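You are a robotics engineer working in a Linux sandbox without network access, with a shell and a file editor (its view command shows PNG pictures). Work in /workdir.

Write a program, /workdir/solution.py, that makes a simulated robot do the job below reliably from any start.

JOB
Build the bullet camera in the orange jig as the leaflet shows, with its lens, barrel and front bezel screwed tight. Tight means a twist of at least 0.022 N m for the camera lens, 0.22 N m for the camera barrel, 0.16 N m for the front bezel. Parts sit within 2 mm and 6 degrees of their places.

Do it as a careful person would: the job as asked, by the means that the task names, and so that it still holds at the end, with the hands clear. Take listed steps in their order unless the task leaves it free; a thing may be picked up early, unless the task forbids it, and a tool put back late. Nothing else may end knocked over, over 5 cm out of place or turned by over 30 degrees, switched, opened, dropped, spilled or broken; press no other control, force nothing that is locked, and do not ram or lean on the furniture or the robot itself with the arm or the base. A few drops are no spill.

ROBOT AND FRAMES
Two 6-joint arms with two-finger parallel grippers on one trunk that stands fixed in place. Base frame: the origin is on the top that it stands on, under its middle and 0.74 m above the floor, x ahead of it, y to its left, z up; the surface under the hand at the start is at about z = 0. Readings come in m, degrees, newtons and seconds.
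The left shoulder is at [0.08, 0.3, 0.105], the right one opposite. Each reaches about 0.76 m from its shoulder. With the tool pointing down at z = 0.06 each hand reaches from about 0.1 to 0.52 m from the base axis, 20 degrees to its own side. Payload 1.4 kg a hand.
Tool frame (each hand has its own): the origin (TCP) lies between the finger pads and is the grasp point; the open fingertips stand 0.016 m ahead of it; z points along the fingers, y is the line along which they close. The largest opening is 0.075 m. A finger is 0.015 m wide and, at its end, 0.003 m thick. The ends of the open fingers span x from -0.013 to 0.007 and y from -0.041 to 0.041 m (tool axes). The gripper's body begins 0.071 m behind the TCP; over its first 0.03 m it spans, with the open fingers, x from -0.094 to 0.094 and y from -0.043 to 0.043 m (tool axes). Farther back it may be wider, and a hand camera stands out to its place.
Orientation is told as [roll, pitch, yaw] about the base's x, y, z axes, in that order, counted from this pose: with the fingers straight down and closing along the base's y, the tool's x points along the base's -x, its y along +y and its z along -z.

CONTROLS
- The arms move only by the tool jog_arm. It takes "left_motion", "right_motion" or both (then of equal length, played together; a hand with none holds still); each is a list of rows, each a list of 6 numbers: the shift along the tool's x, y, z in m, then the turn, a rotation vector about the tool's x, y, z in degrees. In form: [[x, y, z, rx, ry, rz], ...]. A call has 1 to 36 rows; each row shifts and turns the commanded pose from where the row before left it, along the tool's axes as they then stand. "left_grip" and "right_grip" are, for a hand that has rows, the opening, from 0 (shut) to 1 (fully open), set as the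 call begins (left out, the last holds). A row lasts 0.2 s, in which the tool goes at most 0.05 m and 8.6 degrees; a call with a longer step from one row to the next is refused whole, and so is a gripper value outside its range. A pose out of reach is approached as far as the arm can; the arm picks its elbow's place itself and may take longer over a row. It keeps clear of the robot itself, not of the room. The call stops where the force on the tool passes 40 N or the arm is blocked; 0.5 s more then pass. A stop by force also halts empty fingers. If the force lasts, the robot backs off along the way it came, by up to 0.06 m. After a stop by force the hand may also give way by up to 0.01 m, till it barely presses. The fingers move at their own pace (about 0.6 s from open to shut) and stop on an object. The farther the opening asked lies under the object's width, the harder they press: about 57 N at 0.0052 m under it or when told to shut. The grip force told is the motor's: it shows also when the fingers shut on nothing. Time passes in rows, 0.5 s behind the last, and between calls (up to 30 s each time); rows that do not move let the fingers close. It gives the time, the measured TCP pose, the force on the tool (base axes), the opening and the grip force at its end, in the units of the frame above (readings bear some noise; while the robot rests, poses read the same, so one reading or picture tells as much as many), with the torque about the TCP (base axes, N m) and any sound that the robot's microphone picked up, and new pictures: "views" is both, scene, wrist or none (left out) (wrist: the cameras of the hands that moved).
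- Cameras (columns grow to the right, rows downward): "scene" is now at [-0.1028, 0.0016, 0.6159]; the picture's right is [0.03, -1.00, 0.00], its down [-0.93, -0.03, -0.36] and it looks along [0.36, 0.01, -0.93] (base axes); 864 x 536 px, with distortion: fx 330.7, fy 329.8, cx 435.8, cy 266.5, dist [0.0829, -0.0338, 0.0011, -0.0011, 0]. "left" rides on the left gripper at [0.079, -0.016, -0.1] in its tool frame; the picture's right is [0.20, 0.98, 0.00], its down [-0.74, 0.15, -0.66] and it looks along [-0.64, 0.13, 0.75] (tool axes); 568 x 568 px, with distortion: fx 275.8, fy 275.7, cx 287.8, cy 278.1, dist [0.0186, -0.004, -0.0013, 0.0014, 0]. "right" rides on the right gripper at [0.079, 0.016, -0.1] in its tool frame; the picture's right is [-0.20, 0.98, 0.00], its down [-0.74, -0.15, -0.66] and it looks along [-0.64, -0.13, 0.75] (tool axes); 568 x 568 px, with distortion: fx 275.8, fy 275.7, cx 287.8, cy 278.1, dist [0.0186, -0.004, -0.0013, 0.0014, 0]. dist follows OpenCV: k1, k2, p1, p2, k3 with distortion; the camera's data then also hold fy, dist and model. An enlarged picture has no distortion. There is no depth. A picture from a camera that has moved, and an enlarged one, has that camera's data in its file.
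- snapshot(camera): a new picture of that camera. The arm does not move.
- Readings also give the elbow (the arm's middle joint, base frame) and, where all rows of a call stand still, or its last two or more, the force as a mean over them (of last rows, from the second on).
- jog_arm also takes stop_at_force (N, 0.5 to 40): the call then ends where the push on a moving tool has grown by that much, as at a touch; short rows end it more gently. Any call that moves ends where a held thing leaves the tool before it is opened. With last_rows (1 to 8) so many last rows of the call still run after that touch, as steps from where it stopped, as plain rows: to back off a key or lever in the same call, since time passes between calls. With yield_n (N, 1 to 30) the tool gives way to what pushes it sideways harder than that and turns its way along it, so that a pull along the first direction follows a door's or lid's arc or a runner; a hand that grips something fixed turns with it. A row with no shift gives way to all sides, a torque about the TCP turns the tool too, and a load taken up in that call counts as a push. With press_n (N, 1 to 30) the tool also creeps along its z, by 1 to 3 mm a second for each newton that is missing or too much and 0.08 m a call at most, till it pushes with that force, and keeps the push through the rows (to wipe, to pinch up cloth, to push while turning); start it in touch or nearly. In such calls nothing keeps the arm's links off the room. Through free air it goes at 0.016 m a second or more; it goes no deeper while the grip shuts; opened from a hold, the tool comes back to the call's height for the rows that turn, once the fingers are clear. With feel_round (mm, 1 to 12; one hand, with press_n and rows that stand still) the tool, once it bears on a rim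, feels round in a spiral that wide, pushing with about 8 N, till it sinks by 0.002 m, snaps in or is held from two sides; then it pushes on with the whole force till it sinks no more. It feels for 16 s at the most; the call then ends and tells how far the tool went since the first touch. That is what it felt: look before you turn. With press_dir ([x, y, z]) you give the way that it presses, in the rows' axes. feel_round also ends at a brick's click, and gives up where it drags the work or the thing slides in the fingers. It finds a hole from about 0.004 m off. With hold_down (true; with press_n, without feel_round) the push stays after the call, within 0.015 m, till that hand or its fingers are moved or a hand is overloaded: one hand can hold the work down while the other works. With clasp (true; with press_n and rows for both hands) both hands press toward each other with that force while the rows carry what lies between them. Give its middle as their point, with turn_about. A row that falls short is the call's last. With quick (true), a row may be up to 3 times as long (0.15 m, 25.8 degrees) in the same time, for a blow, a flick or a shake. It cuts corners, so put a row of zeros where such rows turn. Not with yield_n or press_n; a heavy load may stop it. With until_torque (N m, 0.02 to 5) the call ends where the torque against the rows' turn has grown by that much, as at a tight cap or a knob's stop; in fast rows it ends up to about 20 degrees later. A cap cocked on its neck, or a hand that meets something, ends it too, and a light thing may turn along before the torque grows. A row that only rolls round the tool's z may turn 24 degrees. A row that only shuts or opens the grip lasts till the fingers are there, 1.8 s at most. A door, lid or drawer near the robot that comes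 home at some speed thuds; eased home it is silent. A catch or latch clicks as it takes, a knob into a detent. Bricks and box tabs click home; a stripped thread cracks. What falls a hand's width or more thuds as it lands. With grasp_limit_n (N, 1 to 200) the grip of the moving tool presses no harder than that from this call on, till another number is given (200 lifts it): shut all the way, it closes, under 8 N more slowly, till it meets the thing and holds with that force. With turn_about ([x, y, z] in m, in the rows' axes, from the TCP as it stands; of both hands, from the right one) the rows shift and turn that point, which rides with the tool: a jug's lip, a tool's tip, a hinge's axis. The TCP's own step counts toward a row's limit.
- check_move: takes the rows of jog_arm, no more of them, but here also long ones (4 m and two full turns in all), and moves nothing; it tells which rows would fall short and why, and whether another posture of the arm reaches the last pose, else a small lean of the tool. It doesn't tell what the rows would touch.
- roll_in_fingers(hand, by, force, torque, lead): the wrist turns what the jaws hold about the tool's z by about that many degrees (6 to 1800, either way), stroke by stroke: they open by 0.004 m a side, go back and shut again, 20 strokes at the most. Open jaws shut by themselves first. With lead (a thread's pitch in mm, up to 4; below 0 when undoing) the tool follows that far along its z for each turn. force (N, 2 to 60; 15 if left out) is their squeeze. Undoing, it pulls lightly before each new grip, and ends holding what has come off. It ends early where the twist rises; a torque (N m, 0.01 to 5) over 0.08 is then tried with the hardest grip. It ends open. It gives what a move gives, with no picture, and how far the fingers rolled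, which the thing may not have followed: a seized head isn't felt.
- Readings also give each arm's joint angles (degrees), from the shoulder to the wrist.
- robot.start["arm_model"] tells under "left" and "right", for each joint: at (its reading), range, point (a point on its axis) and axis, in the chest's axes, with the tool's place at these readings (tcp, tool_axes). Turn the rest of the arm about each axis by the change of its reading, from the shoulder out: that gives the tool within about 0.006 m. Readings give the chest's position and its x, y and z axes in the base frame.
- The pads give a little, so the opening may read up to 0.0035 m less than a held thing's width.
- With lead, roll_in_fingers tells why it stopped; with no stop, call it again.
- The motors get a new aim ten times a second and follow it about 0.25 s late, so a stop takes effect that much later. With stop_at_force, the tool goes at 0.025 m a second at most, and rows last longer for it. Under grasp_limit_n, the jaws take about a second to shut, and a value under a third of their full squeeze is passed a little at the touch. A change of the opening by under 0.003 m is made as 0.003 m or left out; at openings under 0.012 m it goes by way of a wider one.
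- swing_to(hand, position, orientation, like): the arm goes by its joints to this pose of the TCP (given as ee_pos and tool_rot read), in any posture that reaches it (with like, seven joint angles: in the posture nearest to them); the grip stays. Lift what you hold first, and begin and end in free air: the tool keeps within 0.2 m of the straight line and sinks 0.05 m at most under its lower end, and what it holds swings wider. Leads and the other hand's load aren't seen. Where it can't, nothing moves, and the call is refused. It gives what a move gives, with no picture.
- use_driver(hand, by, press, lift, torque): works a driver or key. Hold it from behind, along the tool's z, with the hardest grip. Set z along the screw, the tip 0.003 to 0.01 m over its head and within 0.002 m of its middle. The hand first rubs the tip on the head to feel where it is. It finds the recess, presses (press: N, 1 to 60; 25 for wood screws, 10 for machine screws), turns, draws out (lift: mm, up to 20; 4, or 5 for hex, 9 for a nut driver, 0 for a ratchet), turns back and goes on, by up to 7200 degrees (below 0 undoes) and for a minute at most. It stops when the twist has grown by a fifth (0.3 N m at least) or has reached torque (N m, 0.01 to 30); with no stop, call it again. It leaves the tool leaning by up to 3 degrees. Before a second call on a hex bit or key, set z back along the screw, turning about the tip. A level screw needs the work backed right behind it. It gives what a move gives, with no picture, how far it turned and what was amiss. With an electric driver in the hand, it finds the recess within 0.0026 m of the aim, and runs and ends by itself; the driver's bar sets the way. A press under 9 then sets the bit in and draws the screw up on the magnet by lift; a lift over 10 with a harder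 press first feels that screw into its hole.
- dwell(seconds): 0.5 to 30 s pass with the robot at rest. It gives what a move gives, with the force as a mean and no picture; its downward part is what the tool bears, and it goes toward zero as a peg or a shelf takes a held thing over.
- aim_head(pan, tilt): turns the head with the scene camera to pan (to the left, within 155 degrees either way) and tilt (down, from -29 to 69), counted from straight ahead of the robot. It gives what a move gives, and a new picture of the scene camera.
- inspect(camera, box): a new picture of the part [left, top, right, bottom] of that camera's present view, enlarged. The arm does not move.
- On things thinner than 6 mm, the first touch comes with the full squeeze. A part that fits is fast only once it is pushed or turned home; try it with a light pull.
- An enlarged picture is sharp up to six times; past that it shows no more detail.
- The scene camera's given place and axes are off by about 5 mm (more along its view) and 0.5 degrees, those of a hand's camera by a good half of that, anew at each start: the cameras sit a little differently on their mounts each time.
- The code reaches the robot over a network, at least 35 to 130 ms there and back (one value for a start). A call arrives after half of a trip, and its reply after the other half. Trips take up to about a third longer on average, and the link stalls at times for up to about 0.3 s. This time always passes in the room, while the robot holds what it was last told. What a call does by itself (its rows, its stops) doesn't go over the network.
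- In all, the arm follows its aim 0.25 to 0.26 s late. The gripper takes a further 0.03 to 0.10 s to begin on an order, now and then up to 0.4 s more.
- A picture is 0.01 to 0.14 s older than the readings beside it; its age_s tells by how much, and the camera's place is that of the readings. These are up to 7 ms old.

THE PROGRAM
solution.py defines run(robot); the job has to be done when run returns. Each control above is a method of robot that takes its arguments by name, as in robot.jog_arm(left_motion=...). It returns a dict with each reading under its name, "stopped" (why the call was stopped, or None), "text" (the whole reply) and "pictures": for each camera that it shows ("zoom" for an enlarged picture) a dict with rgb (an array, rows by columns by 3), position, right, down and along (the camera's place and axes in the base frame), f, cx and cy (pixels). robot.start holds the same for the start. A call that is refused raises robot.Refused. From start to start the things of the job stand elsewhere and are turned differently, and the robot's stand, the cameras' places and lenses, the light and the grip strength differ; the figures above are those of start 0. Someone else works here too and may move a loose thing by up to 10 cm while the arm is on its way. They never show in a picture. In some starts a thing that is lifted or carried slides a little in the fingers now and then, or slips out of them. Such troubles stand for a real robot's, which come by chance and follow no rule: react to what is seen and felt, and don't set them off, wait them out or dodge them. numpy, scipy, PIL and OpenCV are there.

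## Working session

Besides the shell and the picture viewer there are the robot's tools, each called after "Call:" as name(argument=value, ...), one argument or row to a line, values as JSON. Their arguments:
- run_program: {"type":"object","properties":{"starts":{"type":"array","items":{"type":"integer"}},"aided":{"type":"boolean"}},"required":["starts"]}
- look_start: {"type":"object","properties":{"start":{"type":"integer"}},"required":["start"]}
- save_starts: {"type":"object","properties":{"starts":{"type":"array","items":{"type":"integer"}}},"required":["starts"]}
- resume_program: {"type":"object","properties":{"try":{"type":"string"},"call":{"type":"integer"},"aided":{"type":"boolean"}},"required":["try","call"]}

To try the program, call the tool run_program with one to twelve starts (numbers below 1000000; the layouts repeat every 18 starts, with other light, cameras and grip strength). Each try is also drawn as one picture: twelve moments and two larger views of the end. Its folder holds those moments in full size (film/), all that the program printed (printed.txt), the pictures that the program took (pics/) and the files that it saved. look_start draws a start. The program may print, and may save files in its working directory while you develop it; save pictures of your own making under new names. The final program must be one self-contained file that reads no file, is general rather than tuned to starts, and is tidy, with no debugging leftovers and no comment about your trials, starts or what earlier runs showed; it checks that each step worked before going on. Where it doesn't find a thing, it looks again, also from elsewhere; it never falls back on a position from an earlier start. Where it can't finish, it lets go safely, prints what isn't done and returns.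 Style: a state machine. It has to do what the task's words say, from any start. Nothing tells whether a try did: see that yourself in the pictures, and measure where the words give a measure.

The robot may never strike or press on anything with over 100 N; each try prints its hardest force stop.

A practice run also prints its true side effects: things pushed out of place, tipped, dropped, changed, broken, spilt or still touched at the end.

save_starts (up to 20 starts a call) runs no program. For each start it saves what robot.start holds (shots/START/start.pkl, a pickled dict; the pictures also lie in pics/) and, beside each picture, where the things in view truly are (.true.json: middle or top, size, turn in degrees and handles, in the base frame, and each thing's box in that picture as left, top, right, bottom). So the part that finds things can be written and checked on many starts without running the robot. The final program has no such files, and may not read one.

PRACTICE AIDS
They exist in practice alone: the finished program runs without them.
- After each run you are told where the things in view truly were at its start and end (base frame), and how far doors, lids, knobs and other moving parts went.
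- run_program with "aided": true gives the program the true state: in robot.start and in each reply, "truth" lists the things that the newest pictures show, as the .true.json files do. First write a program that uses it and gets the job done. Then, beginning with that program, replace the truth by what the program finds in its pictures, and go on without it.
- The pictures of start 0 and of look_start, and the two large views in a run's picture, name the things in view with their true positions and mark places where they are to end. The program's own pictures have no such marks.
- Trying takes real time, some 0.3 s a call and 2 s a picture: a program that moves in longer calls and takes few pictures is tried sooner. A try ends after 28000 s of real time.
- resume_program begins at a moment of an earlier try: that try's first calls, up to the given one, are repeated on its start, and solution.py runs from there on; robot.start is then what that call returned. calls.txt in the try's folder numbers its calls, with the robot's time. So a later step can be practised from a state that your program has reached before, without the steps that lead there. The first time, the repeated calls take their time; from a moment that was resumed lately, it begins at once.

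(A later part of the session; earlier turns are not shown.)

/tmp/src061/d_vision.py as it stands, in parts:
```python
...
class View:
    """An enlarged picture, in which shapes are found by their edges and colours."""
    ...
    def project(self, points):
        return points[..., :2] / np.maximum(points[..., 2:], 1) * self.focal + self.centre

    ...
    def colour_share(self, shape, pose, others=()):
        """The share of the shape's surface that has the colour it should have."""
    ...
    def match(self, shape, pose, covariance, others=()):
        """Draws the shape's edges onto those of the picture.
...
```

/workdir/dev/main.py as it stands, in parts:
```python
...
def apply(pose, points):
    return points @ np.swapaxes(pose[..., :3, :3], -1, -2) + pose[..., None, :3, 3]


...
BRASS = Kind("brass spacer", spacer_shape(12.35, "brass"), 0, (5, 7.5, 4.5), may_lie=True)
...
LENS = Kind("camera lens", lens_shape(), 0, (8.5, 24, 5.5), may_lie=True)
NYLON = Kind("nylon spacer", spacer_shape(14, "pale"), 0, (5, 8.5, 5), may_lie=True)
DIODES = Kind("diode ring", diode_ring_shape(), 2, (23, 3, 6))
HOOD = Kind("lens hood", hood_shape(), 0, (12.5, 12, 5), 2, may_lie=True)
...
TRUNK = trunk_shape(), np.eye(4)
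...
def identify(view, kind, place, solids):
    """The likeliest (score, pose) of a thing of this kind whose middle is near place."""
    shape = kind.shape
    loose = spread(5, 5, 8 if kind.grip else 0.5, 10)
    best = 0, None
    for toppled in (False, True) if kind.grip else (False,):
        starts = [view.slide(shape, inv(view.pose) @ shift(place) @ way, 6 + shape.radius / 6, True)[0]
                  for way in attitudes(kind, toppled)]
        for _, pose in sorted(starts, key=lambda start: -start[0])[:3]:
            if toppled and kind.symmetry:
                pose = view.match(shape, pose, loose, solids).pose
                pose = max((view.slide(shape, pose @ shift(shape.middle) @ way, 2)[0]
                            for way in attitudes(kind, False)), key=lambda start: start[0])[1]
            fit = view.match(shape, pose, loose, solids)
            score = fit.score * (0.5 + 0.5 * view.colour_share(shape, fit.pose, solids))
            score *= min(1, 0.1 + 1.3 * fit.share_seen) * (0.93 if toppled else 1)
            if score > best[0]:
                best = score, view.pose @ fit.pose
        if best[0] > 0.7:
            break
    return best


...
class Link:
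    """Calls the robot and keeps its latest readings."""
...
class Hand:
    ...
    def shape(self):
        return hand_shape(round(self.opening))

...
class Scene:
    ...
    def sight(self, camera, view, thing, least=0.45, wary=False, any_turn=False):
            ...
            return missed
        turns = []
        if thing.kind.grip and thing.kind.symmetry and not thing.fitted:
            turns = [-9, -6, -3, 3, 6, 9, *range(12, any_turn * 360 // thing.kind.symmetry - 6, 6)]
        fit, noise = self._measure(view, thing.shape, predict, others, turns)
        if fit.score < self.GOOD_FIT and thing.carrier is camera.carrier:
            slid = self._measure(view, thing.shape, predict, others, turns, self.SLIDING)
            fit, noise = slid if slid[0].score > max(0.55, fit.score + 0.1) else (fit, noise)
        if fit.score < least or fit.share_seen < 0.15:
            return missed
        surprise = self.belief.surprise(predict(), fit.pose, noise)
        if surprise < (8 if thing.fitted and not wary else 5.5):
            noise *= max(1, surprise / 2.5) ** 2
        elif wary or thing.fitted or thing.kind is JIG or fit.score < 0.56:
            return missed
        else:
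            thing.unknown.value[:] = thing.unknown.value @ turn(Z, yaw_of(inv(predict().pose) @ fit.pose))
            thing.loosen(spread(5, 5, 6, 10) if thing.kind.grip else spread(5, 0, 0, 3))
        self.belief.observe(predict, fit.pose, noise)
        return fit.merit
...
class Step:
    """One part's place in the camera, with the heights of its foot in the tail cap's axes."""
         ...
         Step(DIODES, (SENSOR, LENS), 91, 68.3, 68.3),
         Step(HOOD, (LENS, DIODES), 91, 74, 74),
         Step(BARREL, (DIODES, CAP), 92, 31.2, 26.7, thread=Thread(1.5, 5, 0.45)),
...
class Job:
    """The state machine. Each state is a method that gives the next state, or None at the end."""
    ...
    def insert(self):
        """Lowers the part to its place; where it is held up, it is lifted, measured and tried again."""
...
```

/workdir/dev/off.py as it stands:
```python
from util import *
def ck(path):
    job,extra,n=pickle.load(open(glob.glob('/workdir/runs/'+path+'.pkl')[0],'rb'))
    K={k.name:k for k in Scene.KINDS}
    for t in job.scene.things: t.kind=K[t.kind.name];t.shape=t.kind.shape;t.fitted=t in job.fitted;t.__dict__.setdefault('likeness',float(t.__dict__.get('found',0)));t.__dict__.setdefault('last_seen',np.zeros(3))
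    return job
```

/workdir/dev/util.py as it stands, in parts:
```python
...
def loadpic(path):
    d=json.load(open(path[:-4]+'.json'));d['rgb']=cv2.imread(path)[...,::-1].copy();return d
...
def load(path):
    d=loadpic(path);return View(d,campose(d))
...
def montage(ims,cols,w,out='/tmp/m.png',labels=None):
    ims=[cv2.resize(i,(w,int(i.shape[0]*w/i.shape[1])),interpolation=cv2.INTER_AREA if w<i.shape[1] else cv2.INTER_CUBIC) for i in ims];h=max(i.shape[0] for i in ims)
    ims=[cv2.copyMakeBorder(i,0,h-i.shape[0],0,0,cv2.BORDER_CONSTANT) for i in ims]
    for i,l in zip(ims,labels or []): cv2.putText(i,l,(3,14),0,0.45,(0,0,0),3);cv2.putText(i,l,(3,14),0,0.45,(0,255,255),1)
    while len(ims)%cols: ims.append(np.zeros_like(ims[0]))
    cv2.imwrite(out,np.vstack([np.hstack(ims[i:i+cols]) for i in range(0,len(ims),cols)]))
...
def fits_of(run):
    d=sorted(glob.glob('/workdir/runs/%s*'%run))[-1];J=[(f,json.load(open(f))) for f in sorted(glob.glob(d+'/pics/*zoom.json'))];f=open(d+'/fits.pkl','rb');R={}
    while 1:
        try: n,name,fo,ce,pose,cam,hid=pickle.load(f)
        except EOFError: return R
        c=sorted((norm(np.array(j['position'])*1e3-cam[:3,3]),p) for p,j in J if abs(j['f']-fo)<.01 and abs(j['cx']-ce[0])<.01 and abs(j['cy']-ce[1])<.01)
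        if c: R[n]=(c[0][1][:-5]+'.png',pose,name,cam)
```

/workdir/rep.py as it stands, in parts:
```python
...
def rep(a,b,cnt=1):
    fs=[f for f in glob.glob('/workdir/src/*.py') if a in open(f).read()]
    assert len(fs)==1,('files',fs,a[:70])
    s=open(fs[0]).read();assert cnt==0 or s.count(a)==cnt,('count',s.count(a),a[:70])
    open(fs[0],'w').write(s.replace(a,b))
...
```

View /tmp/m.png

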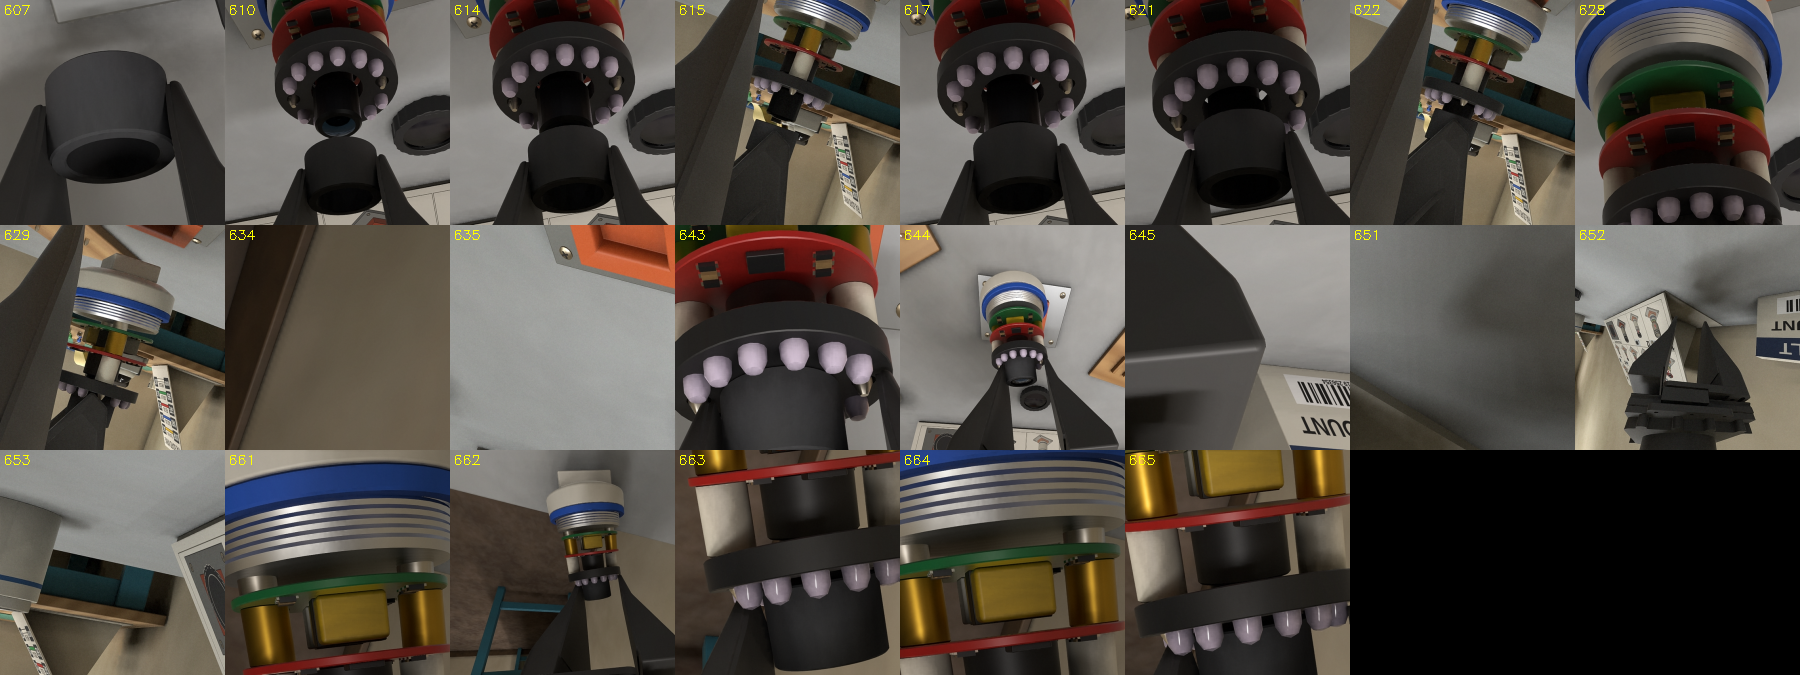

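```bash
cd /workdir; grep -n "COLOURS\|def colour_share" -A14 src/d_vision.py | head -70; cat > /tmp/c1.py <<'E'
import sys; sys.path.insert(0,'/workdir/dev')
from off import *
cv2.setNumThreads(1)
out=[]
for run in sys.argv[2:]:
    R=fits_of(run);L=open(f'/workdir/runs/{run}/log.txt').read().split('\n');st=''
    for l in L:
        m=re.match(r'\[\d+\] == (\w+)',l)
        if m: st=m[1]
        q=re.match(r'\[\d+\]\s+see (\w) (brass|nylon) spacer ok s([\d.]+).*#(\d+)',l)
        if q and st in('approach','grasp','search','begin','lift') and float(q[3])>.68 and int(q[4]) in R:
            path,pose,name,cam=R[int(q[4])];out.append((run,st,q[1],q[2],path,pose,cam))
res=[]
for run,st,c,k,path,pose,cam in out:
    v=View(loadpic(path),cam)
    res.append((run,st,c,k,path,pose,cam,v.colour_share(BRASS.shape,pose,()),v.colour_share(NYLON.shape,pose,())))
pickle.dump(res,open(sys.argv[1],'wb'))
E
timeout 60 python3 /tmp/c1.py /tmp/ca.pkl $(cd runs; ls -d 060_*) & timeout 60 python3 /tmp/c1.py /tmp/cb.pkl $(cd runs; ls -d 04[89]_* 05[0-6]_* | while read d; do [ -f $d/fits.pkl ] && echo $d; done | head -14); wait; python3 - <<'E'
import pickle,numpy as np
r=pickle.load(open('/tmp/ca.pkl','rb'))+pickle.load(open('/tmp/cb.pkl','rb'))
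for k in 'brass','nylon':
  for name,f in ('head',lambda x:x[2]=='s'),('appr',lambda x:x[2]!='s' and x[1]=='approach'),('grasp',lambda x:x[1]=='grasp'),('search',lambda x:x[2]!='s' and x[1]=='search'):
    a=np.array([x[-2:] for x in r if x[3]==k and f(x)])
    if len(a): print(k,name,len(a),'brass',np.percentile(a[:,0],[0,5,50,95,100]).round(2),'pale',np.percentile(a[:,1],[0,5,50,95,100]).round(2),'diff',np.percentile(a[:,0]-a[:,1],[0,5,95,100]).round(2))
E
```

```text
68:    def colour_share(self, shape, pose, others=()):
69-        """The share of the shape's surface that has the colour it should have."""
70-        matches = [[1.0]]
71-        for colour, points in shape.paints:
72-            points = apply(pose, points[~shape.hides(points, inv(pose)[:3, 3])])
73-            column, row = (self.project(points[self.clear(points, others)]) / 2).astype(int).T
74-            matches.append(self.maps(2)[colour][row, column])
75-        return np.concatenate(matches).mean()
76-
77-    def colour_area(self, colour, place, reach):
78-        """How many square mm of this colour lie within reach of a place (camera axes)."""
79-        scale = self.focal / place[2] / 2
80-        left, top, right, bottom = np.maximum(0, np.add.outer([-reach * scale, reach * scale],
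81-                                                              self.project(place) / 2).ravel()).astype(int)
82-        return self.maps(2)[colour][top:bottom, left:right].sum() / scale ** 2
brass head 74 brass [0.23 0.63 0.74 0.83 0.97] pale [0.03 0.2  0.32 0.41 0.43] diff [-0.09  0.29  0.61  0.94]
brass appr 47 brass [0.36 0.67 0.77 0.85 0.94] pale [0.03 0.11 0.23 0.33 0.42] diff [-0.06  0.37  0.69  0.91]
brass grasp 45 brass [0.22 0.72 0.77 0.88 0.97] pale [0.03 0.09 0.24 0.34 0.59] diff [-0.38  0.36  0.73  0.94]
brass search 2 brass [0.69 0.69 0.73 0.77 0.77] pale [0.31 0.32 0.41 0.5  0.51] diff [0.17 0.19 0.44 0.46]
nylon head 113 brass [0.02 0.02 0.03 0.03 0.83] pale [0.14 0.97 1.   1.   1.  ] diff [-0.98 -0.98 -0.94  0.69]
nylon appr 53 brass [0.03 0.03 0.03 0.03 0.53] pale [0.32 0.77 1.   1.   1.  ] diff [-0.97 -0.97 -0.74  0.21]
nylon grasp 48 brass [0.03 0.03 0.03 0.03 0.03] pale [0.57 0.83 1.   1.   1.  ] diff [-0.97 -0.97 -0.8  -0.54]
nylon search 1 brass [0.03 0.03 0.03 0.03 0.03] pale [0.97 0.97 0.97 0.97 0.97] diff [-0.94 -0.94 -0.94 -0.94]
```

```bash
cd /workdir; sed -n 22,67p src/d_vision.py; cat > /tmp/c2.py <<'E'
import sys; sys.path.insert(0,'/workdir/dev')
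from off import *
r=pickle.load(open('/tmp/ca.pkl','rb'))+pickle.load(open('/tmp/cb.pkl','rb'))
ims=[];lab=[]
for run,st,c,k,path,pose,cam,b,p in r:
    if (k=='brass' and b<.55) or (k=='nylon' and (b>.1 or p<.7)):
        v=View(loadpic(path),cam);u=v.project(apply(pose,BRASS.shape.middle))[0];s=int(28*v.focal/pose[2,3])
        ims.append(cv2.getRectSubPix(cv2.imread(path),(s,s),tuple(u)));lab.append(f'{run[9:]} {st[:3]} {c} {k[:2]} {b:.2f} {p:.2f}')
run='/workdir/runs/061_start120'
L=[l.split() for l in open(run+'/calls.txt')];calls=[int(l[0]) for l in L if 'inspect' in l]
pics=sorted(glob.glob(f'{run}/pics/*_zoom.png'),key=lambda p:int(os.path.basename(p).split('_')[0]))
m=dict(zip(calls,pics))
cs=[c for c in calls if 262<c<470 and (c+1 not in m)][:30]
for c in cs: ims.append(cv2.resize(cv2.imread(m[c]),(200,200)));lab.append(str(c))
montage(ims,10,180,labels=lab)
E
python3 /tmp/c2.py; cp /tmp/m.png /tmp/m2.png; awk '$2>480 && $2<1100' runs/061_start117/calls.txt | wc -l
```

```text
    HUES = {"blue": (220, 25, 0.3, 1), "green": (130, 40, 0.2, 1), "red": (0, 14, 0.3, 1),
            "orange": (17, 12, 0.4, 1), "brass": (42, 15, 0.55, 1), "wood": (32, 14, 0.25, 0.7)}

    def __init__(self, picture, pose):
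        self.focal, self.centre = picture["f"], np.array([picture["cx"], picture["cy"]])
        self.image = cv2.GaussianBlur(picture["rgb"].astype(np.float32), (0, 0), 1.0)
        self.size = np.array(self.image.shape[1::-1])
        self.pose = pose
        self.random = np.random.default_rng(0)
        self._maps = {}

    def project(self, points):
        return points[..., :2] / np.maximum(points[..., 2:], 1) * self.focal + self.centre

    def shows(self, pixels, margin=3):
        return ((pixels > margin) & (pixels < self.size - 1 - margin)).all(-1)

    def maps(self, step):
        """Edge directions and colours of the picture shrunk by step."""
        if step not in self._maps:
            image = cv2.resize(self.image, None, fx=1 / step, fy=1 / step, interpolation=cv2.INTER_AREA)
            dx, dy = (cv2.Sobel(np.log(image + 25), -1, *order) / 8 for order in ((1, 0), (0, 1)))
            xx, xy, yy = (cv2.GaussianBlur(term.sum(2), (0, 0), 0.6) for term in (dx * dx, dx * dy, dy * dy))
            power = xx + yy + 0.03 ** 2
            hue, saturation, value = cv2.split(cv2.cvtColor(image, cv2.COLOR_RGB2HSV))
            bright = np.percentile(value, 90)
            masks = {"dark": (value < 0.6 * bright) & (value * saturation < 0.15 * bright),
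                     "pale": (value > 0.42 * bright) & (saturation < 0.42)}
            for name, (middle, width, least, most) in self.HUES.items():
                masks[name] = ((abs((hue - middle + 180) % 360 - 180) < width) & (value > 0.15 * bright)
                               & (saturation > least) & (saturation <= most))
            self._maps[step] = {name: mask.astype(np.uint8) for name, mask in masks.items()}
            self._maps[step].update(straight=(xx - yy) / power, slanted=2 * xy / power)
        return self._maps[step]

    def outline(self, shape, pose):
        """The shape's edge points that face the camera, with their pixels, normals and weights."""
        points, stretches = shape.outline(inv(pose)[:3, 3])
        pixels = self.project(apply(pose, points))
        along = self.project(apply(pose, points + 0.1 * stretches)) - pixels
        return points, pixels, unit(along)[:, ::-1] * [1, -1], norm(along) / norm(along).sum()

    def clear(self, points, others):
        """Which points (camera axes) are in the picture and not behind one of the (shape, pose) others."""
        return self.shows(self.project(points)) & in_sight(apply(self.pose, points), self.pose[:3, 3], others)

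342
```

View /tmp/m2.png

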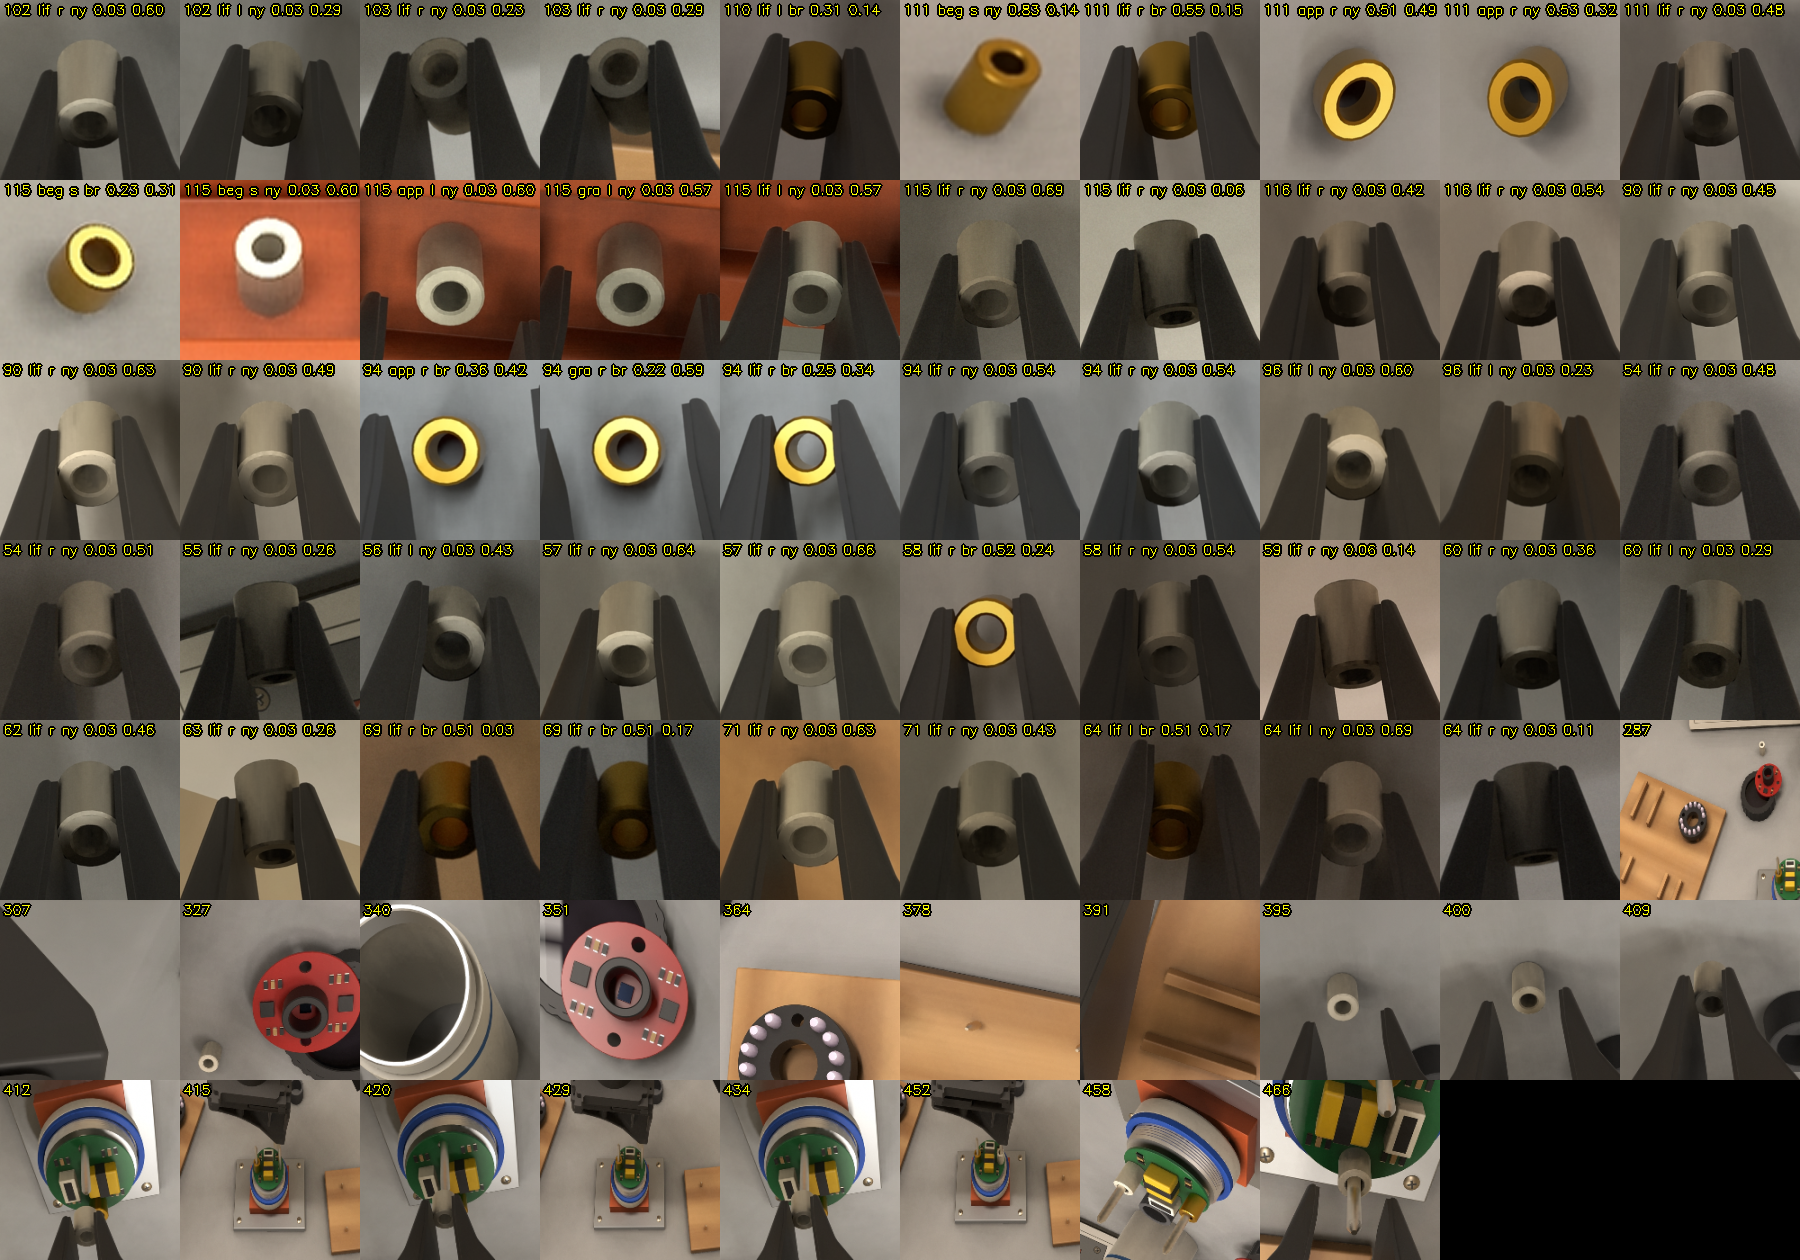

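```bash
cd /workdir; python3 - <<'E'
from rep import *
rep('''Step(HOOD, (LENS, DIODES), 91, 74, 74),''','''Step(HOOD, (LENS, DIODES), 91, 78, 74),  # let go early, so that the fingers open above the diodes''')
rep('''"brass": (42, 15, 0.55, 1)''','''"brass": (45, 18, 0.55, 1)''')
rep('''    def colour_area(self''','''    def may_be(self, kind, pose, others):
        """Tells the two kinds of spacer apart, which differ in little but their colour."""
        return kind not in (BRASS, NYLON) or (self.colour_share(BRASS.shape, pose, others) > 0.17) == (kind is BRASS)

    def colour_area(self''')
rep('''            if score > best[0]:
                best = score, view.pose @ fit.pose''','''            if score > best[0] and view.may_be(kind, fit.pose, solids):
                best = score, view.pose @ fit.pose''')
rep('''        if fit.score < least or fit.share_seen < 0.15:
''','''        if fit.score < least or fit.share_seen < 0.15:
            return missed
        if not thing.carrier and not view.may_be(thing.kind, fit.pose, others):
''')
E
./build.sh; awk 'length>120' dev/main.py; cat > /tmp/c3.py <<'E'
import sys; sys.path.insert(0,'/workdir/dev')
from off import *
cv2.setNumThreads(1)
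r=pickle.load(open('/tmp/ca.pkl','rb'))+pickle.load(open('/tmp/cb.pkl','rb'));S={'brass':[],'nylon':[]}
for run,st,c,k,path,pose,cam,b,p in r:
    if st=='lift': continue
    v=View(loadpic(path),cam);S[k].append(v.colour_share(BRASS.shape,pose,()))
    if not v.may_be(BRASS if k=='brass' else NYLON,pose,()): print('rejected',run,st,c,k)
print(np.sort(S['brass'])[:8],np.sort(S['nylon'])[-8:],len(S['brass']),len(S['nylon']))
E
python3 /tmp/c3.py & cat > /tmp/c4.py <<'E'
import sys; sys.path.insert(0,'/workdir/dev')
from off import *
cv2.setNumThreads(1)
def pm(run):
    run='/workdir/runs/'+run
    L=[l.split() for l in open(run+'/calls.txt')];calls=[int(l[0]) for l in L if 'inspect' in l]
    return dict(zip(calls,sorted(glob.glob(f'{run}/pics/*_zoom.png'),key=lambda p:int(os.path.basename(p).split('_')[0]))))
def mid(v):
    ray=v.pose[:3,:3]@np.r_[(v.size/2-v.centre)/v.focal,1];return v.pose[:3,3]+ray*(6.5-v.pose[2,3])/ray[2]
for run,c in ('061_start120',395),('060_start102',35),('060_start102',637),('060_start102',645),('060_start102',493),('060_start102',518):
    v=load(pm(run)[c]);print(run,c,[round(identify(v,k,mid(v),[TRUNK])[0],2) for k in(BRASS,NYLON)])
m=pm('061_start117');cs=[c for c in m if 285<c<560 and c+1 not in m][:50]
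montage([cv2.resize(cv2.imread(m[c]),(200,200)) for c in cs],10,180,labels=[str(c) for c in cs])
E
python3 /tmp/c4.py; wait; grep "==" runs/058*/log.txt | tail -1; tail -1 runs/058*/calls.txt; grep -n "met something" -B12 src/g_hand.py | head -40
```

```text
061_start120 395 [0, np.float64(0.85)]
060_start102 35 [np.float64(0.78), np.float64(0.39)]
060_start102 637 [np.float64(0.68), 0]
060_start102 645 [np.float64(0.84), np.float64(0.31)]
060_start102 493 [np.float64(0.42), np.float64(0.61)]
060_start102 518 [0, np.float64(0.67)]
rejected 060_start111 begin s nylon
rejected 060_start111 approach r nylon
rejected 060_start111 approach r nylon
[0.22 0.23 0.36 0.58 0.58 0.6  0.6  0.63] [0.03 0.03 0.03 0.03 0.03 0.51 0.53 0.83] 168 215
[831] == finish 13 front bezel r 2672s  
835 1411.0 s jog_arm
208-        """Counts a share of what the tool, at rest in the air, trails its aim as part of the aim."""
209-        self.aim = self.aim @ from_twist(share * to_twist(inv(self.aim) @ self.read_pose))
210-
211-    def settle(self, pose, tolerance=0.5, tries=4):
212-        """Corrects the aim until the tool, free in the air, has truly come to the pose."""
213-        for attempt in range(tries):
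214-            if norm(self.error(pose) * [1, 1, 0.5]) < tolerance:
215-                break
216-            wanted = self.joints_for(pose)
217-            wanted += np.clip(3 * (wanted - self.joints), -self.BACKLASH, self.BACKLASH)
218-            self.expect_no(self.follow(np.array([self.aimed_joints, wanted]), 5, rest=1))
219-            if norm(self.error(pose)) > 9 * 0.7 ** attempt:
220:                raise Setback(f"the {self.side} hand met something")
```

View /tmp/m.png

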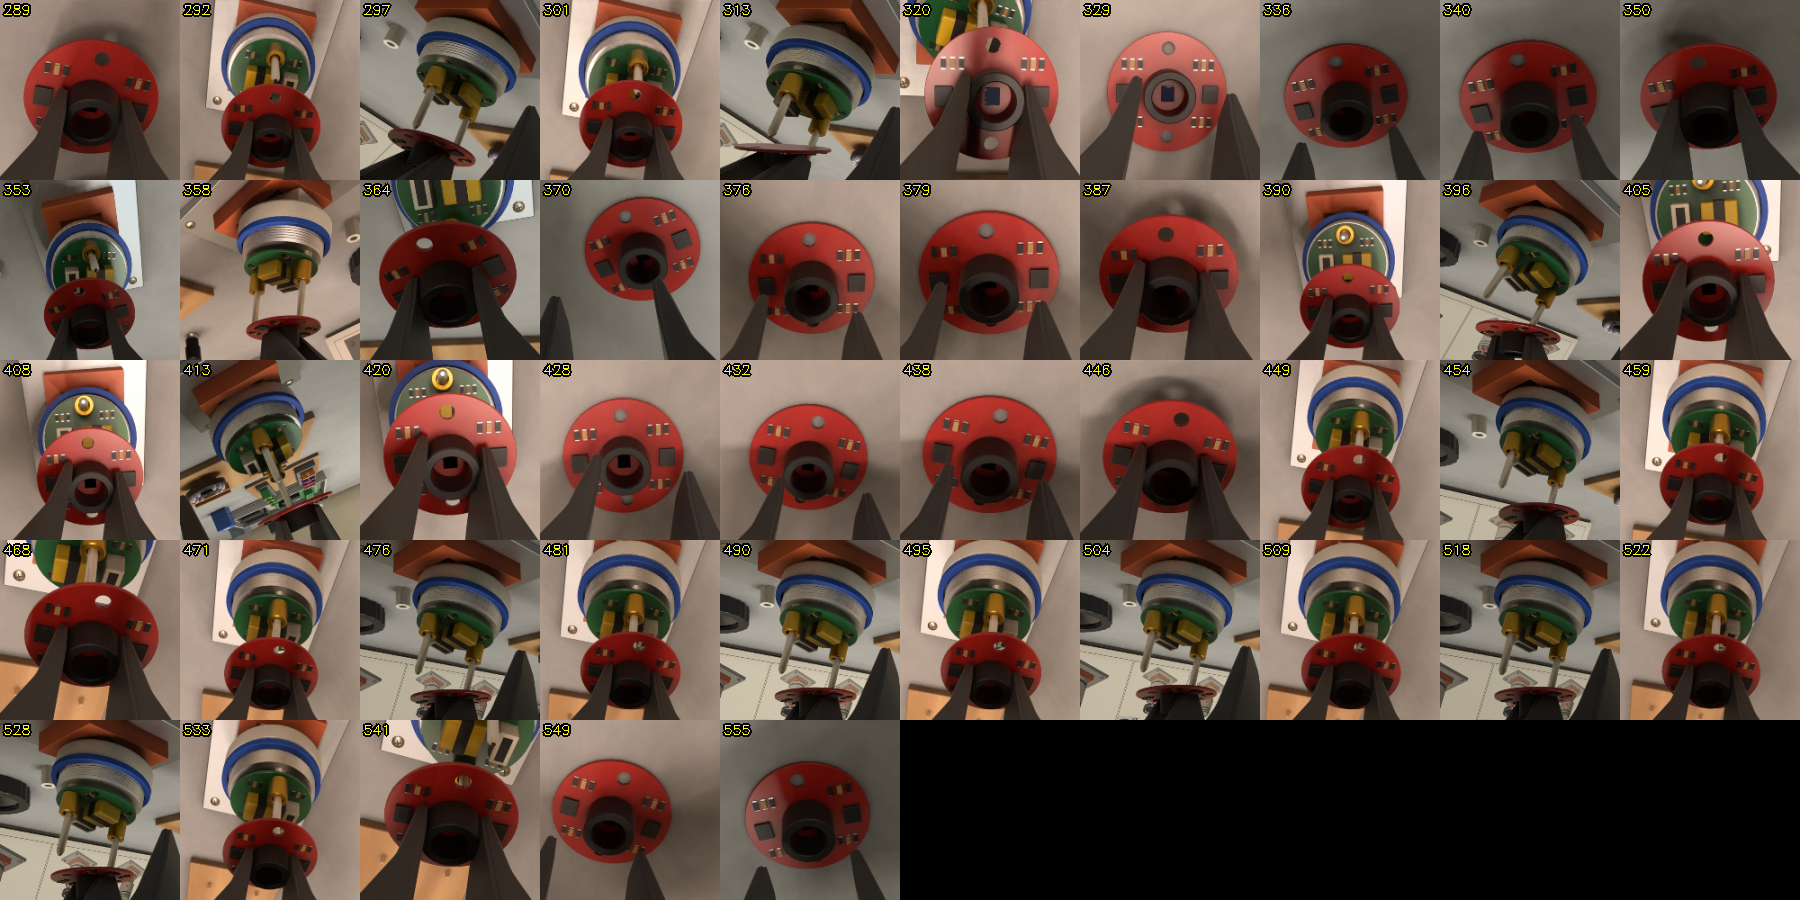

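```bash
cd /workdir; cp dev/main.py /tmp/final.py; cp dev/main.py solution.py; cat >> solution.py <<E


import time
_began, _call = time.time(), Link.__call__
_end = min(_began + 55.5 * 60, max($(date -d '08:22:30' +%s), _began + 50 * 60))
cv2.setNumThreads(1)


def _capped(self, control, **arguments):
    if time.time() > _end:
        raise TimeoutError
    return _call(self, control, **arguments)


Link.__call__ = _capped


def run(robot):
    try:
        Job(robot).run()
    except TimeoutError:
        print("CUT OFF by the practice clock")
E
python3 -c "import solution,time; print((solution._end-time.time())/60)"
```

```text
55.49997980991999
```

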